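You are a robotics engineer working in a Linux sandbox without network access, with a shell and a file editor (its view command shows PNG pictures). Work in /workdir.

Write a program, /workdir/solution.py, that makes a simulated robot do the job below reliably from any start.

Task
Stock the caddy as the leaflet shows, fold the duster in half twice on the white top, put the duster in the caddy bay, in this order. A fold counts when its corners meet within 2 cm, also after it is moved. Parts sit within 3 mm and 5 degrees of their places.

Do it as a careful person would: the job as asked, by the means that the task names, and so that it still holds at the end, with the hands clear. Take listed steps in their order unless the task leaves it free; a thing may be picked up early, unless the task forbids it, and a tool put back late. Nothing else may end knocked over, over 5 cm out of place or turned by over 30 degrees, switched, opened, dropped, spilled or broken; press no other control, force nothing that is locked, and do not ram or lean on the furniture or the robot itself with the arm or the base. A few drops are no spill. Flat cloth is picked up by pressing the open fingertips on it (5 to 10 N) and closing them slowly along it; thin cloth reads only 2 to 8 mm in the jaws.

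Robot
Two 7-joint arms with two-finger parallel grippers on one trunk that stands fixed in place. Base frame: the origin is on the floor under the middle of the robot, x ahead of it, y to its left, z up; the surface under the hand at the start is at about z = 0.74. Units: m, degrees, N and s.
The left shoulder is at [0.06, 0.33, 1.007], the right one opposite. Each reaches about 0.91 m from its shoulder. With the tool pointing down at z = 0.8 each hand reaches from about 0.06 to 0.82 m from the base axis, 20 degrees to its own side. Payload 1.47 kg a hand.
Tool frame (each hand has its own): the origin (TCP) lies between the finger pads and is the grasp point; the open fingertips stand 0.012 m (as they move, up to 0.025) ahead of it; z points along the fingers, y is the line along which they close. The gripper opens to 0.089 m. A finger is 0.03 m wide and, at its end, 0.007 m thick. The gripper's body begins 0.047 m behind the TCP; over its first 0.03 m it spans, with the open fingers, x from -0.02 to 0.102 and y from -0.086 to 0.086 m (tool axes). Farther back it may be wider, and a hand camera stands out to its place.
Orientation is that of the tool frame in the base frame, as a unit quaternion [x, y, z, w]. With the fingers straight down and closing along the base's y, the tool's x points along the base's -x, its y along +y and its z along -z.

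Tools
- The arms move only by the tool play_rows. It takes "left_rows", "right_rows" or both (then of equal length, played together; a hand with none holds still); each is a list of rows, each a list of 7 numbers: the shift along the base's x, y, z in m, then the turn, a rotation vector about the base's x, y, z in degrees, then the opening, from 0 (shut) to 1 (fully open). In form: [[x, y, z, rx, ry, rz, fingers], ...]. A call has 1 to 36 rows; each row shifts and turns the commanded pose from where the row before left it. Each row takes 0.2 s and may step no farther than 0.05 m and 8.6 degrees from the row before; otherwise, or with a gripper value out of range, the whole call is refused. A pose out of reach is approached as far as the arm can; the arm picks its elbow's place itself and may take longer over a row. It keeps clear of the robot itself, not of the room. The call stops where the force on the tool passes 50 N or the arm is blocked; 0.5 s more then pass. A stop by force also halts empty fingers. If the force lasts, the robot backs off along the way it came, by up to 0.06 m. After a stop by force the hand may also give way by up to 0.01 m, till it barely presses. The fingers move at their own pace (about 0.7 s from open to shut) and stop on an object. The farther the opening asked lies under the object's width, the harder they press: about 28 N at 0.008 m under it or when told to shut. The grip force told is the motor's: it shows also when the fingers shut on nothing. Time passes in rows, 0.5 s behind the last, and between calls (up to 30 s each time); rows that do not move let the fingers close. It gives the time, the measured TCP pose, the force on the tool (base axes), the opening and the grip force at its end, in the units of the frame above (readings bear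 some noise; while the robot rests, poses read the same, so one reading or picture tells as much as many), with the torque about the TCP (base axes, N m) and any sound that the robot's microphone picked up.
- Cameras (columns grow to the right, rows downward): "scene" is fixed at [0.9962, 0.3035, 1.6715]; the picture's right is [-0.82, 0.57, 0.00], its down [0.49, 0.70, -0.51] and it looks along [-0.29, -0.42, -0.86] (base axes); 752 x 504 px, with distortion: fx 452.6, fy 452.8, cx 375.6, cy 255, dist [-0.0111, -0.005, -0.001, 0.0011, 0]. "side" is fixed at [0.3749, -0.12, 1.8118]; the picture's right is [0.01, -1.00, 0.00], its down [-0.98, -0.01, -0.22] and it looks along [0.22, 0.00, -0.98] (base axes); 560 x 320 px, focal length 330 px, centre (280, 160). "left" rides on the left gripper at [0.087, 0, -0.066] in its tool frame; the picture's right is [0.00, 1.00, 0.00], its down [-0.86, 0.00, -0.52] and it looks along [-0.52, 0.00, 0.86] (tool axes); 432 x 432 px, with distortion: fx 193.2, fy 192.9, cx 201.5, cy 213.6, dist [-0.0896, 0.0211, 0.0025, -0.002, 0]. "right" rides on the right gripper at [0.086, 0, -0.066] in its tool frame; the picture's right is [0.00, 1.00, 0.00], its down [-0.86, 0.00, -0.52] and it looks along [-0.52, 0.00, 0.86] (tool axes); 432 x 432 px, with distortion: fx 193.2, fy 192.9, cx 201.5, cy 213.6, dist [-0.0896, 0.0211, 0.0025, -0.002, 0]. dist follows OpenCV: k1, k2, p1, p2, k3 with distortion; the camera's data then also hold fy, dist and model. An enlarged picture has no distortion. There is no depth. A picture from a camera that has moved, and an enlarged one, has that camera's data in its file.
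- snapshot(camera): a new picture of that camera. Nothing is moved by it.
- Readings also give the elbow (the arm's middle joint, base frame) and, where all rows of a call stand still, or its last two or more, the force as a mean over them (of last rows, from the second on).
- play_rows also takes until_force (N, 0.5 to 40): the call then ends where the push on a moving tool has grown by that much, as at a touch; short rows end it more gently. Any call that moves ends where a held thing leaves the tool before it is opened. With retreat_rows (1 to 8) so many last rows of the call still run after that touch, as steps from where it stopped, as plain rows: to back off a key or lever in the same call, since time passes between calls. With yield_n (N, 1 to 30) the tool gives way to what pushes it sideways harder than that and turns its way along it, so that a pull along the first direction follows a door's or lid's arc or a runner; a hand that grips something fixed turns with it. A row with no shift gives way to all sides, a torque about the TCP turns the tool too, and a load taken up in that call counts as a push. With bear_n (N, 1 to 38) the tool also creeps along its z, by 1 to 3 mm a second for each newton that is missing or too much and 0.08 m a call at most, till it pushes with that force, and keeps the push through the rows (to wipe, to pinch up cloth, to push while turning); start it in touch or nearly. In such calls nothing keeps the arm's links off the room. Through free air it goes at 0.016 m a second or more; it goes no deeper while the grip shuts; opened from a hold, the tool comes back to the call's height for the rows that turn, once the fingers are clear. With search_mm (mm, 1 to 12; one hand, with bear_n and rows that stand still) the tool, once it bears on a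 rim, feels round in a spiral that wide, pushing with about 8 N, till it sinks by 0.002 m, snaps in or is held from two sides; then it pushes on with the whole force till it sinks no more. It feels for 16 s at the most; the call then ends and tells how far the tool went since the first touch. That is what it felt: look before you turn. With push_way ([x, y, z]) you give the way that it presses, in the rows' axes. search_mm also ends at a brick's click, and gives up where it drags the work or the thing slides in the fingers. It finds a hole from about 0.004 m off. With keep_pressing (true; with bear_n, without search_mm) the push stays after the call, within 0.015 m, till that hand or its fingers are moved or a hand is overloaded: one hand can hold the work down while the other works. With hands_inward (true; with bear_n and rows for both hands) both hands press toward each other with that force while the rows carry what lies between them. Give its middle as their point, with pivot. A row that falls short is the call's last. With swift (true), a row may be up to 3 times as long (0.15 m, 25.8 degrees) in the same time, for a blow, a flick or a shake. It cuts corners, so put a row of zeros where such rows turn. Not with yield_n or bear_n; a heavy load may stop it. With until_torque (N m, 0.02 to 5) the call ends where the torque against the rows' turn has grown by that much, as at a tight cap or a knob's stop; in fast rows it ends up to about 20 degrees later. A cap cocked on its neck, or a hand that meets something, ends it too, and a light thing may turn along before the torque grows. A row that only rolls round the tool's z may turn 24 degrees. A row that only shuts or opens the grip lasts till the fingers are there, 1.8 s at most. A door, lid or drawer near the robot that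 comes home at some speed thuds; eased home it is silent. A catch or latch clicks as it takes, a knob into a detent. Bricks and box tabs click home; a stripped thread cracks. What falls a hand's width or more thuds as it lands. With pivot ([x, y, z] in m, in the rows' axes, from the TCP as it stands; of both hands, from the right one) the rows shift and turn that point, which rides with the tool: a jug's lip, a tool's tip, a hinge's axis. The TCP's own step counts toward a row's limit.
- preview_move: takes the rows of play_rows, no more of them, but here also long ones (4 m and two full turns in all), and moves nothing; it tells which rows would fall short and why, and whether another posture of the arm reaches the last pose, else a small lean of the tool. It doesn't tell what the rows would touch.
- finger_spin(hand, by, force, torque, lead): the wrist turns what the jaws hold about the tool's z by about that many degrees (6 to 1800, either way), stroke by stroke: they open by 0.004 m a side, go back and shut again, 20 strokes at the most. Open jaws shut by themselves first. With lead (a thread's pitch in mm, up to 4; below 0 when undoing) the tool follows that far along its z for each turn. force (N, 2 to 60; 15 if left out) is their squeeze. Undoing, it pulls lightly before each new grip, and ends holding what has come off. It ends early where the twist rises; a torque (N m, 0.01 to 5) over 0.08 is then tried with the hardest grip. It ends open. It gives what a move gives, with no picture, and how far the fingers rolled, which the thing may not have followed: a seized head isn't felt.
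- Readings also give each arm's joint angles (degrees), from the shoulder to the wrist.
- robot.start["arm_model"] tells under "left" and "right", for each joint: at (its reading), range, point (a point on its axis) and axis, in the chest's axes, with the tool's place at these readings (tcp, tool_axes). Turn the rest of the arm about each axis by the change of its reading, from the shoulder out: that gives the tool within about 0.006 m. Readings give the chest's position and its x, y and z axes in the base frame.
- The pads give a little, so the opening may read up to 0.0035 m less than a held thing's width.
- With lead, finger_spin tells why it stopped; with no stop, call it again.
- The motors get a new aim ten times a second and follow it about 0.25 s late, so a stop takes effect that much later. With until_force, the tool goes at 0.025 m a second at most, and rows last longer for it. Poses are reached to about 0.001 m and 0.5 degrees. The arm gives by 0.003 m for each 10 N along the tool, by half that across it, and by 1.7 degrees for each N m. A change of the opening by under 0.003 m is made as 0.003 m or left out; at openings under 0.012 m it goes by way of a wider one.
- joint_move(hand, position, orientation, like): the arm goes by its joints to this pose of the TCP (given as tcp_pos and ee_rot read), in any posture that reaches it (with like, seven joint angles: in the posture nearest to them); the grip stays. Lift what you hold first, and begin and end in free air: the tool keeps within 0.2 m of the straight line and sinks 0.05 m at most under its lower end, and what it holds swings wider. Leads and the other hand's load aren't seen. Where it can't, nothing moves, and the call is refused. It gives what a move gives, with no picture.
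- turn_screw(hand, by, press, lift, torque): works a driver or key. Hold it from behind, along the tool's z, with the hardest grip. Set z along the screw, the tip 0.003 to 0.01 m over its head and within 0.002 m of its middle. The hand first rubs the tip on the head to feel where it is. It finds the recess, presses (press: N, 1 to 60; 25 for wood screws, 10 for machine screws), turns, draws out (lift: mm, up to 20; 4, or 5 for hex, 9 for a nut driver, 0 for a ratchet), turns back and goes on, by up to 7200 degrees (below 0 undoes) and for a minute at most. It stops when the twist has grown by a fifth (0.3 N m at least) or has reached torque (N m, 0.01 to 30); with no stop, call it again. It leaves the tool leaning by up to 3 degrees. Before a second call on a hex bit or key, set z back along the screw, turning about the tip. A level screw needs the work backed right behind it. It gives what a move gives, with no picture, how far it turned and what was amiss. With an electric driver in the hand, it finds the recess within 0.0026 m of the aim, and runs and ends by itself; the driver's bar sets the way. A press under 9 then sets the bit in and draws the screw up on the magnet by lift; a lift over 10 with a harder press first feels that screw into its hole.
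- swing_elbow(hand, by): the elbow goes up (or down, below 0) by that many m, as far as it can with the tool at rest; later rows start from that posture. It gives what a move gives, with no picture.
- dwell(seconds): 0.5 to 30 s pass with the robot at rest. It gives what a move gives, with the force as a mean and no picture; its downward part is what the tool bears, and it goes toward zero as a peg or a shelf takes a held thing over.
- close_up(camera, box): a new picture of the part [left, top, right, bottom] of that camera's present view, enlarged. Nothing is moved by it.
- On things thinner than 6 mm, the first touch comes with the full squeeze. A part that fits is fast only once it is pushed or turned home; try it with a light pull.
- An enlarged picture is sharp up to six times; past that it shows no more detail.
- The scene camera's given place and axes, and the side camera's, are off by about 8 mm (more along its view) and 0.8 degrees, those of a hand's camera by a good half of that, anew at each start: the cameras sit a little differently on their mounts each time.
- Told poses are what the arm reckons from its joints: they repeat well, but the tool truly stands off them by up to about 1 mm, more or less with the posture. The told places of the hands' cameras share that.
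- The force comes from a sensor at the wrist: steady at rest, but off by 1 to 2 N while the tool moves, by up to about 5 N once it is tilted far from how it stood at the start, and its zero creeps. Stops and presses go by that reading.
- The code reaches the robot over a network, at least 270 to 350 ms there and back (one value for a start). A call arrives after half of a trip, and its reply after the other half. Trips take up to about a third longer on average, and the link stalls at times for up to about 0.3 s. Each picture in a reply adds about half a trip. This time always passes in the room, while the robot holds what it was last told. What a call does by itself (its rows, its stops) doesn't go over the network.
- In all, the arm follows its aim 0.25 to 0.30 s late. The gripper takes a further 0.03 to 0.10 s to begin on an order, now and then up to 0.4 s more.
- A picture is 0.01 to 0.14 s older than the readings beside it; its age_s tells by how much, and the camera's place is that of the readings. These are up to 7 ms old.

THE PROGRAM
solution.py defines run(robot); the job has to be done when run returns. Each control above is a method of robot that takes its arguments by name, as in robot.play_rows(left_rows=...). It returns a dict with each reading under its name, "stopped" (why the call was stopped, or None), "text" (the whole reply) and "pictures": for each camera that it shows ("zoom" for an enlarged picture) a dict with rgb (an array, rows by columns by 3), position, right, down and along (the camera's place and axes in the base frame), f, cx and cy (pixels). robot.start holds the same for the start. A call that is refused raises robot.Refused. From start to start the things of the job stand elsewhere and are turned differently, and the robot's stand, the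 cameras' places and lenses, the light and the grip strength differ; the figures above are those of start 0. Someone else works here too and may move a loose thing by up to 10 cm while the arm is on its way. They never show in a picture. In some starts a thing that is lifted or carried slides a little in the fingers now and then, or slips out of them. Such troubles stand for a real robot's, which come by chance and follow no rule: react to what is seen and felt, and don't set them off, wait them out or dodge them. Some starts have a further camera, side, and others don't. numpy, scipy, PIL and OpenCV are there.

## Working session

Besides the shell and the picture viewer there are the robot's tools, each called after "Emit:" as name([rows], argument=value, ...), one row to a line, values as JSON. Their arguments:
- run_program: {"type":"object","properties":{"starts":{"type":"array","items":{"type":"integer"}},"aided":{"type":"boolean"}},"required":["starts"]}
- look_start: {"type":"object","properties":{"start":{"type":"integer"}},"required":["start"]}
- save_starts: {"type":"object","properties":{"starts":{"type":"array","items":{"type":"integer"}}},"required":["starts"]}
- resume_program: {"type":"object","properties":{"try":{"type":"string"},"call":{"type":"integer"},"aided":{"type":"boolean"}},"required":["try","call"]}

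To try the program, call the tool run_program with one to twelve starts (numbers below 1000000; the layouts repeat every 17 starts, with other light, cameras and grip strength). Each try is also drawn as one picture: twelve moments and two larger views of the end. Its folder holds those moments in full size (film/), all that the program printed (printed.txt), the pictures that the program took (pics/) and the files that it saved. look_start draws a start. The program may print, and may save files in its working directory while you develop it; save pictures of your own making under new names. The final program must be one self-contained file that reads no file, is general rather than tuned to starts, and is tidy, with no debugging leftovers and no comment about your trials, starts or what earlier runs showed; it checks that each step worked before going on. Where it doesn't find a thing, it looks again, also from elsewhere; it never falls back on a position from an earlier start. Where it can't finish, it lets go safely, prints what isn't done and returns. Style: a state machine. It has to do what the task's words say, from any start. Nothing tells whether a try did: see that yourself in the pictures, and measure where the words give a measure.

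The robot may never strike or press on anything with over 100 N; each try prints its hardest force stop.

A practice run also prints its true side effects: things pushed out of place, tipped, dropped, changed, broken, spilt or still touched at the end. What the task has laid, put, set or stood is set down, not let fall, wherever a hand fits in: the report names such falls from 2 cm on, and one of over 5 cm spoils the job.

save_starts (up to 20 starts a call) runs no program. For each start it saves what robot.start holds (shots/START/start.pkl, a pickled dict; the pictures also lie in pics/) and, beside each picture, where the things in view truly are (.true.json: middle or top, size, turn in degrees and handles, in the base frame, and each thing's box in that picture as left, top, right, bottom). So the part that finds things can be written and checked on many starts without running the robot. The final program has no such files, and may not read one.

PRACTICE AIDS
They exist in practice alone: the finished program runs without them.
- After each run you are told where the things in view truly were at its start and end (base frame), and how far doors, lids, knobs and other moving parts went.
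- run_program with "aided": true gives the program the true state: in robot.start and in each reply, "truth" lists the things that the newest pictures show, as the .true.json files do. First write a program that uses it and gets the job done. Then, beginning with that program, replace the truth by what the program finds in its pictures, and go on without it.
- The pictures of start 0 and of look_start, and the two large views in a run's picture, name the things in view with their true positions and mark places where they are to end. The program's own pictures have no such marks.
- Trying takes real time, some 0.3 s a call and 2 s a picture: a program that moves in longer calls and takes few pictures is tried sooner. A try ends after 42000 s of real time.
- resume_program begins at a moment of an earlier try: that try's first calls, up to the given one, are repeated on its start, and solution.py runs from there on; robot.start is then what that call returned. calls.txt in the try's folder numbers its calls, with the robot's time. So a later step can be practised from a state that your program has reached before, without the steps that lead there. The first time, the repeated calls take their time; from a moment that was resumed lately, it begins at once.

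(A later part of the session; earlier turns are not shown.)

```bash
cd /workdir/dev; ls; cat clean; cat mk; wc -l *.py | tail -80; cat main.py
```

```text
an.py
an2.py
an3.py
an4.py
an5.py
arm.py
base.py
caddy.py
cam.py
clean
cloth.py
cm.py
cm2.py
cm3.py
cn.py
dbg.py
dr.py
dr2.py
dr3.py
e1.py
e2.py
e3.py
e4.py
e5.py
ed.py
ends.py
f2.py
f3.py
f4.py
f5.py
fe.py
fl.py
fold.py
go
gx
ik.py
ik2.py
ins.py
lg
lj
ll
main.py
mk
mont.py
off.py
parts.py
r0.py
r1.py
res.py
rig.py
rr
seq.py
sh.py
shots.py
show
sm.py
stock.py
sw.py
t1.py
t10.py
t2.py
t20.py
t21.py
t22.py
t3.py
t30.py
t31.py
t4.py
t5.py
t6.py
t7.py
t8.py
t9.py
tc.py
tc2.py
tk.py
tw.py
x1.py
x10.py
x11.py
x12.py
x13.py
x14.py
x15.py
x16.py
x17.py
x18.py
x19.py
x2.py
x20.py
x21.py
x22.py
x23.py
x24.py
x25.py
x26.py
x27.py
x28.py
x29.py
x3.py
x30.py
x4.py
x5.py
x6.py
x7.py
x8.py
x9.py
#!/bin/bash
cd /workdir/dev; cat base.py cam.py caddy.py parts.py rig.py stock.py cloth.py fold.py main.py | grep -v -E '^\s*note\(' > ../solution.py; python3 -m py_compile ../solution.py && wc -l ../solution.py && date
#!/bin/bash
cd /workdir/dev; cat "$@" > ../solution.py; python3 -m py_compile ../solution.py && date
    14 e2.py
    25 e3.py
    32 e4.py
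    22 e5.py
     2 ed.py
    13 ends.py
    19 f2.py
    15 f3.py
    18 f4.py
    26 f5.py
    18 fe.py
    25 fl.py
   447 fold.py
    27 ik.py
    10 ik2.py
     9 ins.py
   235 main.py
    15 mont.py
    24 off.py
   251 parts.py
     1 r0.py
    71 r1.py
   103 res.py
   202 rig.py
    19 seq.py
    19 sh.py
    10 shots.py
    17 sm.py
   567 stock.py
    14 sw.py
    52 t1.py
    13 t10.py
    27 t2.py
    10 t20.py
     9 t21.py
     8 t22.py
    13 t3.py
    21 t30.py
    17 t31.py
    10 t4.py
    22 t5.py
    19 t6.py
    18 t7.py
    15 t8.py
    17 t9.py
     6 tc.py
     7 tc2.py
    18 tk.py
    22 tw.py
    17 x1.py
    20 x10.py
    17 x11.py
    18 x12.py
    13 x13.py
    13 x14.py
    15 x15.py
    14 x16.py
    18 x17.py
    17 x18.py
    12 x19.py
    19 x2.py
   101 x20.py
   115 x21.py
   101 x22.py
    86 x23.py
    14 x24.py
    18 x25.py
    14 x26.py
    18 x27.py
    11 x28.py
     6 x29.py
    20 x3.py
    29 x30.py
    15 x4.py
    19 x5.py
    16 x6.py
    15 x7.py
    21 x8.py
    23 x9.py
  4320 total


# ---------------------------------------------------------------- the job

class State(enum.Enum):
    FIND_CADDY = enum.auto()
    STOCK = enum.auto()
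    SEARCH = enum.auto()
    CHECK_STOCK = enum.auto()
    OPEN_OUT = enum.auto()
    FOLD_ONCE = enum.auto()
    FOLD_TWICE = enum.auto()
    CHECK_FOLD = enum.auto()
    STOW = enum.auto()
    CHECK_BAY = enum.auto()
    DONE = enum.auto()


STOCKING = (State.FIND_CADDY, State.STOCK, State.SEARCH, State.CHECK_STOCK)
PLACES = [(kind, index) for kind in KINDS for index in kind.seats]


class Job:
    """The state machine. Each state looks whether the step before has worked, acts, and names the next state."""

    SETBACKS, OPENINGS = 24, 80
    WHOLE, FLAP, OVERHANG = SQUARE - 0.014, 0.048, 0.034

    def __init__(self, robot):
        self.rig = Rig(robot)
        self.bench = Bench(self.rig)
        self.stocker, self.folder = Stocker(self.bench), None
        self.state = State.FIND_CADDY
        self.setbacks, self.repeats, self.searches = 0, 0, 0
        self.openings, self.lays, self.by_edge = 0, 0, False

    def run(self):
        while self.state is not State.DONE and self.setbacks < self.SETBACKS and self.openings < self.OPENINGS:
            note("STATE", self.state.name, self.rig.state["time_s"])
            try:
                following = getattr(self, self.state.name.lower())()
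            except (Trouble, self.rig.robot.Refused) as trouble:
                print(f"{self.state.name}: {trouble}")
                note("TROUBLE", trouble)
                self.setbacks += 5 if isinstance(trouble, Blocked) else 1
                following = self.recover()
            self.repeats = self.repeats + 1 if following is self.state else 0
            self.state = following
        self.finish()

    def recover(self):
        """Frees the hands after a step that failed, and names the state to go on from."""
        with contextlib.suppress(Trouble, self.rig.robot.Refused):
            self.free_hands()
            if self.state in STOCKING and self.bench.front:
                self.bench.relocate_caddy()
                self.bench.survey(False)
        if self.state in STOCKING or not (self.folder.disturbed or self.repeats > 1):
            return self.state
        return State.OPEN_OUT

    def free_hands(self):
        if self.folder:
            self.folder.put_down()
        elif self.stocker.holds():
            self.stocker.put_aside()
        elif self.stocker.held:
            self.stocker.let_go()

    def finish(self):
        with contextlib.suppress(Trouble, self.rig.robot.Refused):
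            self.free_hands()
            for side in SIDES:
                self.bench.rise(side, 0.14)
                self.bench.park(side)
        missing = len(self.empty_places())
        if missing:
            print(f"Not done: {missing} of the caddy's places are not stocked.")
        if self.state is not State.DONE:
            print("Not done: the duster is not folded twice and in the bay.")
        elif not missing:
            print("Done: the caddy is stocked and the duster lies folded in its bay.")

    def find_caddy(self):
        self.bench.find_caddy()
        self.bench.calibrate()
        self.bench.survey(False)
        return State.STOCK

    def empty_places(self):
        return [place for place in PLACES if place not in self.bench.seated]

    def stock(self):
        if not self.empty_places():
            return State.CHECK_STOCK
        kind, index = self.empty_places()[0]
        part = self.stocker.choose(kind)
        if part is None:
            return State.SEARCH
        if not part.lying and self.stocker.pick(part):
            self.stocker.place(index)
            self.searches = 0
        else:
            self.setbacks += 0.5
            if part.lying:
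                self.stocker.right(part)
            self.bench.survey(False)
        return State.STOCK

    def search(self):
        """Looks all over for a missing part. One that does not show, or has defied being taken, may be leaning on something."""
        kind, _ = self.empty_places()[0]
        self.setbacks, self.searches = self.setbacks + 2, self.searches + 1
        views = self.bench.survey(True)
        if self.searches % 2 == 0 or self.stocker.choose(kind) is None:
            part = self.bench.find_askew(kind, views)
            if part:
                self.stocker.fetch(part)
                self.bench.survey(False)
        return State.STOCK

    def check_stock(self):
        self.stocker.check()
        if len(self.bench.seated) < len(PLACES):
            self.setbacks += 1
            self.bench.survey(True)
            return State.STOCK
        self.folder, self.setbacks = Folder(self.bench), 0
        return State.OPEN_OUT

    def look(self, thickness=0.003):
        self.folder.disturbed = False
        return self.folder.look(thickness)

    def open_out(self, outline=None):
        """Lays the duster out by a whole edge if one lies free, else by two of its tips."""
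        folder, outline = self.folder, outline or self.look()
        self.openings, self.lays = self.openings + 1, self.lays + 1
        share, whim = outline.area / SQUARE ** 2, min(0.02 * self.openings, 0.2)
        spread = share > 0.57 or (self.state is State.FOLD_TWICE and share > 0.43)
        edges = [edge for edge in outline.full_edges() if (edge.length > self.WHOLE and edge.inward[0] > 0) or not self.by_edge]
        edges = sorted(edges, key=lambda edge: (edge.length < self.WHOLE, edge.middle[0])) if spread and self.lays < 6 else []
        self.by_edge = False
        for spots in filter(None, (folder.edge_spots(outline, edge, self.FLAP, 0.016) for edge in edges)):
            note("BY EDGE")
            folder.pinch(outline, spots, 0.044)
            folder.lay_flat(0.0, SQUARE - self.FLAP - 0.015)
            self.by_edge = True
            return State.FOLD_ONCE
        outline = folder.look_closer(outline)
        spots = share > 0.45 and self.lays < 2 and folder.pair_spots(outline, whim)
        if spots:
            note("BY PAIR")
            folder.pinch(outline, spots, 0.046, flat=False)
        else:
            note("BY DRAW")
            self.lays = 0
            side = folder.draw_out(outline, whim)
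            if side == folder.main or not folder.take_second_tip(whim, self.repeats % 4 == 3):
                folder.release([side], 0.05)
                return State.OPEN_OUT
        folder.lay_flat(0.1, 0.29)
        return State.FOLD_ONCE

    def fold_once(self):
        folder, outline = self.folder, self.look()
        for edge in outline.full_edges():
            spans = np.array([outline.span(edge.middle + depth * edge.inward, edge.along) for depth in (0.02, 0.1, 0.17, 0.21)])
            note("edge", bearing_of(edge.inward), edge.length, spans.round(3).tolist())
            spots = folder.edge_spots(outline, edge, SQUARE / 2, 0.013)
            square = edge.length > self.WHOLE and outline.crisp(edge) and np.abs(np.abs(spans) - SQUARE / 2).max() < 0.018
            if spots and self.by_edge and edge.inward[0] > 0.95 and square:
                self.by_edge = False
                folder.pinch(outline, spots, 0.044)
                folder.fold(0.03, 0.014)
                return State.FOLD_TWICE
        return self.open_out(outline)

    def folded(self, outline, width, excess, lack):
        """The outline's box if it is that of a duster folded to this width, else None. Layers that are askew make it larger."""
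        box = outline.box()
        note("box", box.middle[:2], box.yaw, box.size, box.outer, box.lack)
        beyond = np.array([box.size, box.outer]) - [SQUARE / 2, width]
        fits = beyond.min() > -0.009 - lack / 3 and beyond.max() < excess and box.lack < lack
        return box if fits and outline.smooth() else None

    def corners_meet(self, box, sides, height, steepest, limits):
        """Whether all layers end together at the near corners on these sides. The safety margin shrinks as attempts run out."""
        limits = np.add(limits, 0.004 * self.openings / self.OPENINGS)
        return all((self.folder.corner_spread(box, aside, height, steepest) < limits).all() for aside in sides)

    def fold_twice(self):
        folder, outline = self.folder, self.look()
        box = self.folded(outline, SQUARE, 0.012, 0.012)
        spots = box and folder.cross_spots(box)
        if not spots or not self.corners_meet(box, (1, -1), 0.002, 38, (0.009, 0.013)):
            return self.open_out(outline)
        folder.pinch_both_layers(outline, spots)
        folder.fold(-0.05, 0.018)
        return State.CHECK_FOLD

    def check_fold(self):
        outline = self.look(0.006)
        box = self.folded(outline, SQUARE / 2, 0.011, 0.009)
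        if box and box.size[0] > SQUARE / 2 and self.corners_meet(box, (-1,), 0.002, 42, (0.006, 0.013)):
            return State.STOW
        self.folder.hint = outline.middle - SQUARE / 4 * np.array([1, self.folder.out, 0]), 0.6
        return self.open_out(outline)

    def stow(self):
        """Slides the open edges out over the top's edge, takes the duster by them and lays it in the bay."""
        folder, outline = self.folder, self.look(0.006)
        box = self.folded(outline, SQUARE / 2, 0.02, 0.02)
        if not box or self.repeats > 5:
            return self.open_out(outline)
        goal = folder.place(SQUARE / 2 + 0.003 - self.OVERHANG - box.size[0] / 2, -0.04, 0.0)
        shift = goal - at_height(box.middle, self.bench.top)
        twist = folder.square_on - box.yaw
        if abs(shift[0]) > 0.005 or abs(shift[1]) > 0.03 or abs(twist) > 4:
            folder.shove(outline, box, box.yaw, twist, shift)
            return State.STOW
        folder.lay_in_bay(folder.take_overhang(box))
        return State.CHECK_BAY

    def check_bay(self):
        outline = self.look(Caddy.FLOOR + 0.006)
        box = self.folded(outline, SQUARE / 2, 0.02, 0.02)
        inside = box and self.bench.caddy.in_bay(outline.rim, -0.003).all()
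        if inside and self.corners_meet(box, (-1,), Caddy.FLOOR + 0.002, 34, (0.008, 0.0135)):
            return State.DONE
        return self.open_out(outline)


def run(robot):
    Job(robot).run()
```

```bash
cd /workdir/dev; sed -i 's/SETBACKS, OPENINGS = 24, 80/SETBACKS, OPENINGS = 24, 120/' main.py; cat base.py cam.py caddy.py
```

```text
"""Stocks the caddy, folds the duster in half twice on the white top and lays it in the caddy's bay.

The state machine is the class Job at the end. Everything is found by the two hand cameras."""

import collections
import contextlib
import enum
import functools
import itertools
import math

import cv2
import numpy as np
from scipy import ndimage, optimize
from scipy.spatial.transform import Rotation

UP = np.array([0.0, 0.0, 1.0])
DOWN = [0.0, 0.0, -1.0]
FULL_GAP = 0.0889
SIDES = ("left", "right")
OUTWARD = {"left": 1, "right": -1}
LEAN = 30.0


def unit(v):
    v = np.asarray(v, float)
    return v / max(np.linalg.norm(v), 1e-12)


def heading(yaw):
    return np.array([math.cos(math.radians(yaw)), math.sin(math.radians(yaw)), 0.0])


def bearing_of(v):
    return math.degrees(math.atan2(v[1], v[0]))


def wrap(angle, period=360.0):
    return (angle + period / 2) % period - period / 2


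def at_height(p, z):
    return np.array([p[0], p[1], z], float)


def turn(rotvec_deg):
    return Rotation.from_rotvec(rotvec_deg, degrees=True).as_matrix()


def turn_between(a, b):
    return Rotation.from_matrix(b @ a.T).as_rotvec(degrees=True)


def tool_axes(yaw, lean=0.0, roll=0.0):
    """Tool axes with the camera on the side of `yaw` and the fingers leaning that way by `lean`."""
    h, t = heading(yaw), math.radians(lean)
    z = math.sin(t) * h - math.cos(t) * UP
    x = math.cos(t) * h + math.sin(t) * UP
    return turn(h * roll) @ np.column_stack([x, np.cross(z, x), z])


def tip_length(gap):
    """How far the fingertips stand ahead of the TCP at this opening."""
    return 0.012 + math.sqrt(0.055 ** 2 - (gap / 2 - 0.009) ** 2) - 0.042


# ---------------------------------------------------------------- pictures

CAMERA_AT = np.array([0.0864, 0.0, -0.0662])
CAMERA_AXES = np.array([[0.0, -0.8558, -0.5173], [1.0, 0.0, 0.0], [0.0, -0.5173, 0.8558]])


def camera_pose(picture):
    u, _, vt = np.linalg.svd(np.column_stack([picture["right"], picture["down"], picture["along"]]))
    return np.array(picture["position"], float), u @ vt


def tool_pose(picture, camera_at=CAMERA_AT):
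    """The pose of the tool whose camera took this picture."""
    centre, axes = camera_pose(picture)
    return centre - axes @ CAMERA_AXES.T @ camera_at, axes @ CAMERA_AXES.T


def convex_mask(shape, figures):
    """The cells within the convex hulls of figures, each given by its (column, row) points."""
    mask = np.zeros(shape, np.uint8)
    for points in figures:
        cv2.fillConvexPoly(mask, cv2.convexHull(points.round().astype(np.int32)), 1)
    return mask > 0


class View:
    """A hand camera's picture, with the geometry and the colour measures that go with it."""

    def __init__(self, picture, gap, white=None, mount=np.zeros(6)):
        self.rgb = np.ascontiguousarray(picture["rgb"])
        self.told = camera_pose(picture)
        self.K = np.array([[picture["f"], 0, picture["cx"]], [0, picture.get("fy", picture["f"]), picture["cy"]],
                           [0, 0, 1.0]])
        self.dist = np.array(picture.get("dist", np.zeros(5)), float)
        self.gap = gap
        self.hidden = np.zeros(self.rgb.shape[:2], bool)
        self.remount(mount)
        smooth = cv2.GaussianBlur(self.rgb.astype(np.float32), (0, 0), 0.8) + 2.0
        self.white = white_of(smooth) if white is None else white
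        r, g, b = np.moveaxis(smooth / self.white.astype(np.float32), -1, 0)
        self.light = (r + g + b) / 3
        self.warm = (r - b) / (r + b)
        self.red = (r - g) / (r + g)
        self.yellow = (g - b) / (g + b) - self.red
        self.ground = self.light * np.exp(3 * np.clip(self.warm, 0, 0.2))

    def remount(self, mount):
        """Corrects the told camera by a shift (m) and a turn (degrees) in its own axes."""
        self.centre = self.told[0] + self.told[1] @ mount[:3]
        self.axes = self.told[1] @ turn(mount[3:])

    def project(self, points):
        q = (np.asarray(points, float) - self.centre) @ self.axes
        depth = np.maximum(q[..., 2], 1e-4)
        x, y = q[..., 0] / depth, q[..., 1] / depth
        k1, k2, p1, p2, k3 = self.dist
        r2 = np.minimum(x * x + y * y, 4.0)
        s = 1 + r2 * (k1 + r2 * (k2 + r2 * k3))
        u = x * s + 2 * p1 * x * y + p2 * (r2 + 2 * x * x)
        v = y * s + p1 * (r2 + 2 * y * y) + 2 * p2 * x * y
        return np.stack([self.K[0, 0] * u + self.K[0, 2], self.K[1, 1] * v + self.K[1, 2]], -1)

    def own_rays(self, pixels):
        px = np.asarray(pixels, float)
        stop = (cv2.TERM_CRITERIA_COUNT, 20, 0)
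        xy = cv2.undistortPointsIter(px.reshape(-1, 1, 2), self.K, self.dist, None, None, stop).reshape(px.shape)
        return np.concatenate([xy, np.ones(px.shape[:-1] + (1,))], -1)

    def on_level(self, own_rays, z):
        d = own_rays @ self.axes.T
        return self.centre + d * ((z - self.centre[2]) / d[..., 2])[..., None]

    def hide(self, hulls):
        """From now on, what lies behind these convex things counts as not seen."""
        self.hidden = convex_mask(self.rgb.shape[:2], map(self.project, hulls))

    def clear(self, points, margin=0.002):
        """Which points lie in the picture and are not hidden, as by the camera's own gripper."""
        px = self.project(points)
        rows, columns = self.rgb.shape[:2]
        ok = (px[..., 0] > 1) & (px[..., 0] < columns - 2) & (px[..., 1] > 1) & (px[..., 1] < rows - 2)
        cells = np.where(ok[..., None], px, 0).round().astype(int)
        ok &= ~self.hidden[cells[..., 1], cells[..., 0]]
        eye = CAMERA_AT + CAMERA_AXES @ ((self.centre - self.told[0]) @ self.told[1])
        way = ((np.asarray(points) - self.centre) @ self.told[1] @ CAMERA_AXES.T).astype(np.float32)
        way[np.abs(way) < 1e-9] = 1e-9
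        half, tip = self.gap / 2, tip_length(self.gap)
        boxes = [((-0.04, -0.058, -0.16), (0.034, 0.058, -0.041))]
        for s in (1, -1):
            boxes += [((-0.015, s * half, tip - 0.045), (0.015, s * (half + 0.007), tip)),
                      ((-0.016, s * half, tip - 0.06), (0.016, s * (half + 0.018), tip - 0.013)),
                      ((-0.017, s * half, tip - 0.1), (0.017, s * (half + 0.05), tip - 0.04))]
        for a, b in boxes:
            near = (np.minimum(a, b) - margin - eye).astype(np.float32) / way
            far = (np.maximum(a, b) + margin - eye).astype(np.float32) / way
            enter, leave = np.minimum(near, far).max(-1), np.maximum(near, far).min(-1)
            ok &= ~((enter < leave) & (enter < 1) & (leave > 0))
        return ok

    def sample(self, image, points):
        px = self.project(points).astype(np.float32)
        return cv2.remap(image, px[..., 0], px[..., 1], cv2.INTER_LINEAR, borderMode=cv2.BORDER_REPLICATE)

    def edges(self, image, points, normals, reach, width=0.0006):
        """Along each normal, the offset at which the image rises most steeply, and by how much."""
        offsets = np.linspace(-reach, reach, 41)
        lines = points[:, None] + normals[:, None] * offsets[:, None]
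        rise = self.sample(image, lines + normals[:, None] * width) - self.sample(image, lines - normals[:, None] * width)
        best = np.clip(rise.argmax(1), 1, 39)
        a, b, c = (rise[np.arange(len(best)), best + k] for k in (-1, 0, 1))
        found = offsets[best] + np.clip(0.5 * (a - c) / np.minimum(a - 2 * b + c, -1e-9), -1, 1) * reach / 20
        seen = (b >= a) & (b >= c) & self.clear(points + normals * (found[:, None] + 2 * width))
        return found, np.where(seen, b, 0.0)


def white_of(rgb):
    """The colour of the white top, which fills much of a picture taken from above."""
    px = rgb[:rgb.shape[0] // 2].reshape(-1, 3)
    px = px[(px.max(1) - px.min(1)) < 0.33 * px.max(1)]
    low, high = np.percentile(px.sum(1), [45, 85])
    return np.median(px[(px.sum(1) >= low) & (px.sum(1) <= high)], axis=0)


class Plan:
    """A raster over a level rectangle: rows run along x, columns along y."""

    def __init__(self, low, high, step):
        self.low, self.step = np.array(low[:2], float), step
        self.xy = np.stack(np.meshgrid(np.arange(low[0], high[0], step), np.arange(low[1], high[1], step),
                                       indexing="ij"), -1)
        self.shape = self.xy.shape[:2]

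    def at(self, z):
        return np.concatenate([self.xy, np.full(self.shape + (1,), z)], -1)

    def place(self, cells):
        return self.low + np.asarray(cells, float) * self.step

    def cell(self, places):
        return (np.asarray(places, float)[..., :2] - self.low) / self.step

    def mean(self, views, z, image_of):
        """The mean of the views' images on a level, and how many views see each cell."""
        level, (total, seen) = self.at(z), np.zeros((2,) + self.shape, np.float32)
        for view in views:
            ok = view.clear(level)
            total += ok * view.sample(image_of(view).astype(np.float32), level)
            seen += ok
        return total / np.maximum(seen, 1), seen

    def read(self, image, places):
        cells = self.cell(places)
        return ndimage.map_coordinates(image.astype(np.float32), np.moveaxis(cells, -1, 0), order=1, mode="nearest")


def spokes(count):
    angles = (np.arange(count) + 0.5) * 2 * math.pi / count
    return np.column_stack([np.cos(angles), np.sin(angles), np.zeros(count)])


# ---------------------------------------------------------------- the caddy

def robust_fit(misfit, start, scale, prior, spread, tolerance):
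    """Gauss-Newton fit that sets outliers aside and keeps near a prior. Gives the fit and its misfits."""
    x, scale = np.array(start, float), np.array(scale, float)
    for _ in range(5):
        r = misfit(x)
        J = np.column_stack([(misfit(x + d) - r) * 100 for d in np.diag(scale / 100)])
        w = 1 / np.sqrt(1 + (r / tolerance) ** 2) / tolerance
        A = np.vstack([J * w[:, None], np.diag(scale / spread)])
        x = x - scale * np.linalg.lstsq(A, np.concatenate([r * w, (x - prior) / spread]), rcond=None)[0]
    return x, misfit(x)


def solid(middle, top, radius=0.0, half=(0.0, 0.0), yaw=0.0):
    """An upright column on a rounded rectangle, as a row of numbers."""
    return [middle[0], middle[1], top, radius, half[0], half[1], math.radians(yaw)]


def offsets_from(solids, points):
    """For every solid and point, how far the point lies beside it and how far above it."""
    x, y, top, radius, a, b, yaw = np.asarray(solids).T[:, :, None]
    dx, dy = points[:, 0] - x, points[:, 1] - y
    along, across = np.abs(dx * np.cos(yaw) + dy * np.sin(yaw)), np.abs(dy * np.cos(yaw) - dx * np.sin(yaw))
    return np.hypot(np.maximum(along - a, 0), np.maximum(across - b, 0)) - radius, points[:, 2] - top


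def room_among(solids, points):
    """How far the nearest of the points stays from the solids."""
    return np.maximum(*offsets_from(solids, points)).min()


class Caddy:
    """The caddy's pose. Its origin is the middle hole, on top of the block; its x runs from bay to block."""

    BLOCK, WALL, FLOOR = 0.028, 0.036, 0.006
    FRONT, BACK, HALF = 0.0263, -0.319, 0.1247
    BAY_MIDDLE, BAY_HALF = -0.2075, np.array([0.1055, 0.119])
    PITCH, HOLE, PIN_ROW = 0.048, 0.014, -0.058

    def __init__(self, origin, yaw):
        self.origin, self.yaw = np.array(origin, float), yaw

    def world(self, points):
        return np.asarray(points, float) @ turn([0, 0, self.yaw]).T + self.origin

    def local(self, points):
        return (np.asarray(points, float)[..., :2] - self.origin[:2]) @ turn([0, 0, self.yaw])[:2, :2]

    def distance(self, points):
        """Level distance from the caddy's outline, zero within it."""
        q = self.local(points)
        ahead = np.maximum(np.maximum(q[..., 0] - self.FRONT, self.BACK - q[..., 0]), 0)
        return np.hypot(ahead, np.maximum(np.abs(q[..., 1]) - self.HALF, 0))

    def in_bay(self, points, margin=0.0):
        return (np.abs(self.local(points) - [self.BAY_MIDDLE, 0]) < self.BAY_HALF - margin).all(-1)

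    def on_block(self, points, margin=0.0):
        q = self.local(points)
        return ((q[..., 0] < self.FRONT - margin) & (q[..., 0] > self.BAY_MIDDLE + self.BAY_HALF[0] + margin)
                & (np.abs(q[..., 1]) < self.HALF - margin))

    def fittings(self):
        """The hulls of the holes' rims and of the pins."""
        pin = np.vstack([0.007 * spokes(8) + [self.PIN_ROW, 0, z] for z in (0.0, 0.02)])
        return [self.world(shape + [0, k * self.PITCH, 0]) for shape in (self.HOLE * spokes(16), pin) for k in range(-2, 3)]

    def solids(self):
        """The block, the bay's four walls and the pins."""
        near, far, side = self.BAY_MIDDLE - self.BAY_HALF[0], self.BAY_MIDDLE + self.BAY_HALF[0], self.BAY_HALF[1]
        wall = self.WALL - self.BLOCK
        boxes = [(far, self.FRONT, -self.HALF, self.HALF, 0.0), (self.BACK, near, -self.HALF, self.HALF, wall),
                 (far, far + 0.006, -self.HALF, self.HALF, wall), (self.BACK, far, side, self.HALF, wall),
                 (self.BACK, far, -self.HALF, -side, wall)]
        pins = [solid(self.world([self.PIN_ROW, k * self.PITCH, 0]), self.origin[2] + 0.03, 0.005) for k in range(-2, 3)]
        return [solid(self.world([(a + b) / 2, (c + d) / 2, 0]), self.origin[2] + z, 0.0, ((b - a) / 2, (d - c) / 2), self.yaw)
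                for a, b, c, d, z in boxes] + pins

    @classmethod
    def outline(cls):
        """Points and normals of the block's edges: the rims of the holes, then the outer edges."""
        ring = spokes(32)
        rims = np.concatenate([[0, k * cls.PITCH, 0] + cls.HOLE * ring for k in range(-2, 3)])
        outer = [([cls.FRONT, b, 0], [-1, 0, 0]) for b in np.linspace(-0.115, 0.115, 60)]
        outer += [([a, s * cls.HALF, 0], [0, -s, 0]) for a in np.linspace(-0.085, 0.02, 30) for s in (1, -1)]
        points = np.vstack([rims, [p for p, _ in outer]])
        normals = np.vstack([np.tile(ring, (5, 1)), [n for _, n in outer]])
        return points, normals, np.arange(len(points)) >= len(rims)


def find_caddy(views, top):
    """Matches the caddy's shape to the wood seen on the top, to within about a centimetre."""
    plan = Plan([0.25, -0.9], [1.25, 0.9], 0.004)
    wood, seen = plan.mean(views, top + Caddy.BLOCK, lambda view: np.clip((view.warm - 0.11) / 0.05, -1, 1))
    light, _ = plan.mean(views, top + Caddy.BLOCK, lambda view: view.light)
    dips = np.clip((cv2.medianBlur(cv2.blur(light, (9, 9)), 5) - light) / 0.08, 0, 1) * (seen > 0)
    patch = Plan([-0.24, -0.24], [0.24 + plan.step / 2] * 2, plan.step)
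    middle = (Caddy.FRONT + Caddy.BACK) / 2
    best = (-np.inf, None)
    for yaw in range(-180, 180, 3):
        model = Caddy(-middle * heading(yaw), yaw)
        away, q = model.distance(patch.xy), model.local(patch.xy)
        inside, rim = away == 0, (away > 0.004) & (away < 0.025)
        holes = (np.hypot(q[..., 0], wrap(q[..., 1], Caddy.PITCH)) < Caddy.HOLE) & inside
        shape = (0.5 * inside / inside.sum() - 0.5 * rim / rim.sum()).astype(np.float32)
        score = cv2.filter2D(wood, -1, shape, borderType=cv2.BORDER_CONSTANT)
        score += 0.25 * cv2.filter2D(dips, -1, (holes / holes.sum()).astype(np.float32))
        cell = np.unravel_index(score.argmax(), score.shape)
        if score[cell] > best[0]:
            best = (score[cell], Caddy(at_height(plan.place(cell), top + Caddy.BLOCK) + model.origin, yaw))
    return best[1] if best[0] > 0.6 else None


def fit_caddy(views, caddy, mount, calibrate=False, filled=(), reaches=(0.01, 0.005, 0.0025, 0.0015)):
    """Fits the block's edges in the views; with `calibrate` also its height and the camera's mount.

    Gives the caddy, the mount and the share of the visible edge points that fit."""
    points, normals, outer = Caddy.outline()
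    wanted = outer | ~np.isin(np.round(points[:, 1] / Caddy.PITCH), filled)
    points, normals, outer = points[wanted], normals[wanted], outer[wanted]
    x = np.r_[caddy.origin, caddy.yaw, mount]
    free = np.arange(10) if calibrate else np.array([0, 1, 3])
    prior = np.r_[x[:4], np.zeros(6)][free]
    scale = np.array([0.001] * 3 + [0.3] + [0.001] * 3 + [0.3] * 3)[free]
    spread = np.array([0.05, 0.05, 0.005, 10, 0.001, 0.001, 0.002, 0.1, 0.1, 0.1])[free]

    def placed(x):
        return Caddy(x[:3], x[3]).world(points), normals @ turn([0, 0, x[3]]).T

    def misfit(part):
        y = x.copy()
        y[free] = part
        P, N = placed(y)
        out = []
        for view, (ok, rays) in zip(views, found):
            view.remount(y[4:])
            out.append(((view.on_level(rays, y[2]) - P[ok]) * N[ok]).sum(1))
        return np.concatenate(out)

    for reach in reaches:
        P, N = placed(x)
        found, visible = [], 0
        for view in views:
            view.remount(x[4:])
            width = max(0.0006, reach / 8)
            offset, rise = np.where(outer, view.edges(view.warm, P, N, reach, width),
                                    view.edges(view.light, P, N, reach, width))
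            usable = view.clear(P) & (~outer | (((view.centre - P) * N).sum(1) > 0))
            ok = usable & (rise > np.where(outer, 0.04, 0.02))
            visible += usable.sum()
            found.append((ok, view.own_rays(view.project(P + N * offset[:, None]))[ok]))
        if sum(ok.sum() for ok, _ in found) < 30:
            return caddy, mount, 0.0
        x[free], rest = robust_fit(misfit, x[free], scale, prior, spread, reach / 5)
    return Caddy(x[:3], x[3]), x[4:], (np.abs(rest) < (0.001 if calibrate else 0.0006)).sum() / visible
```

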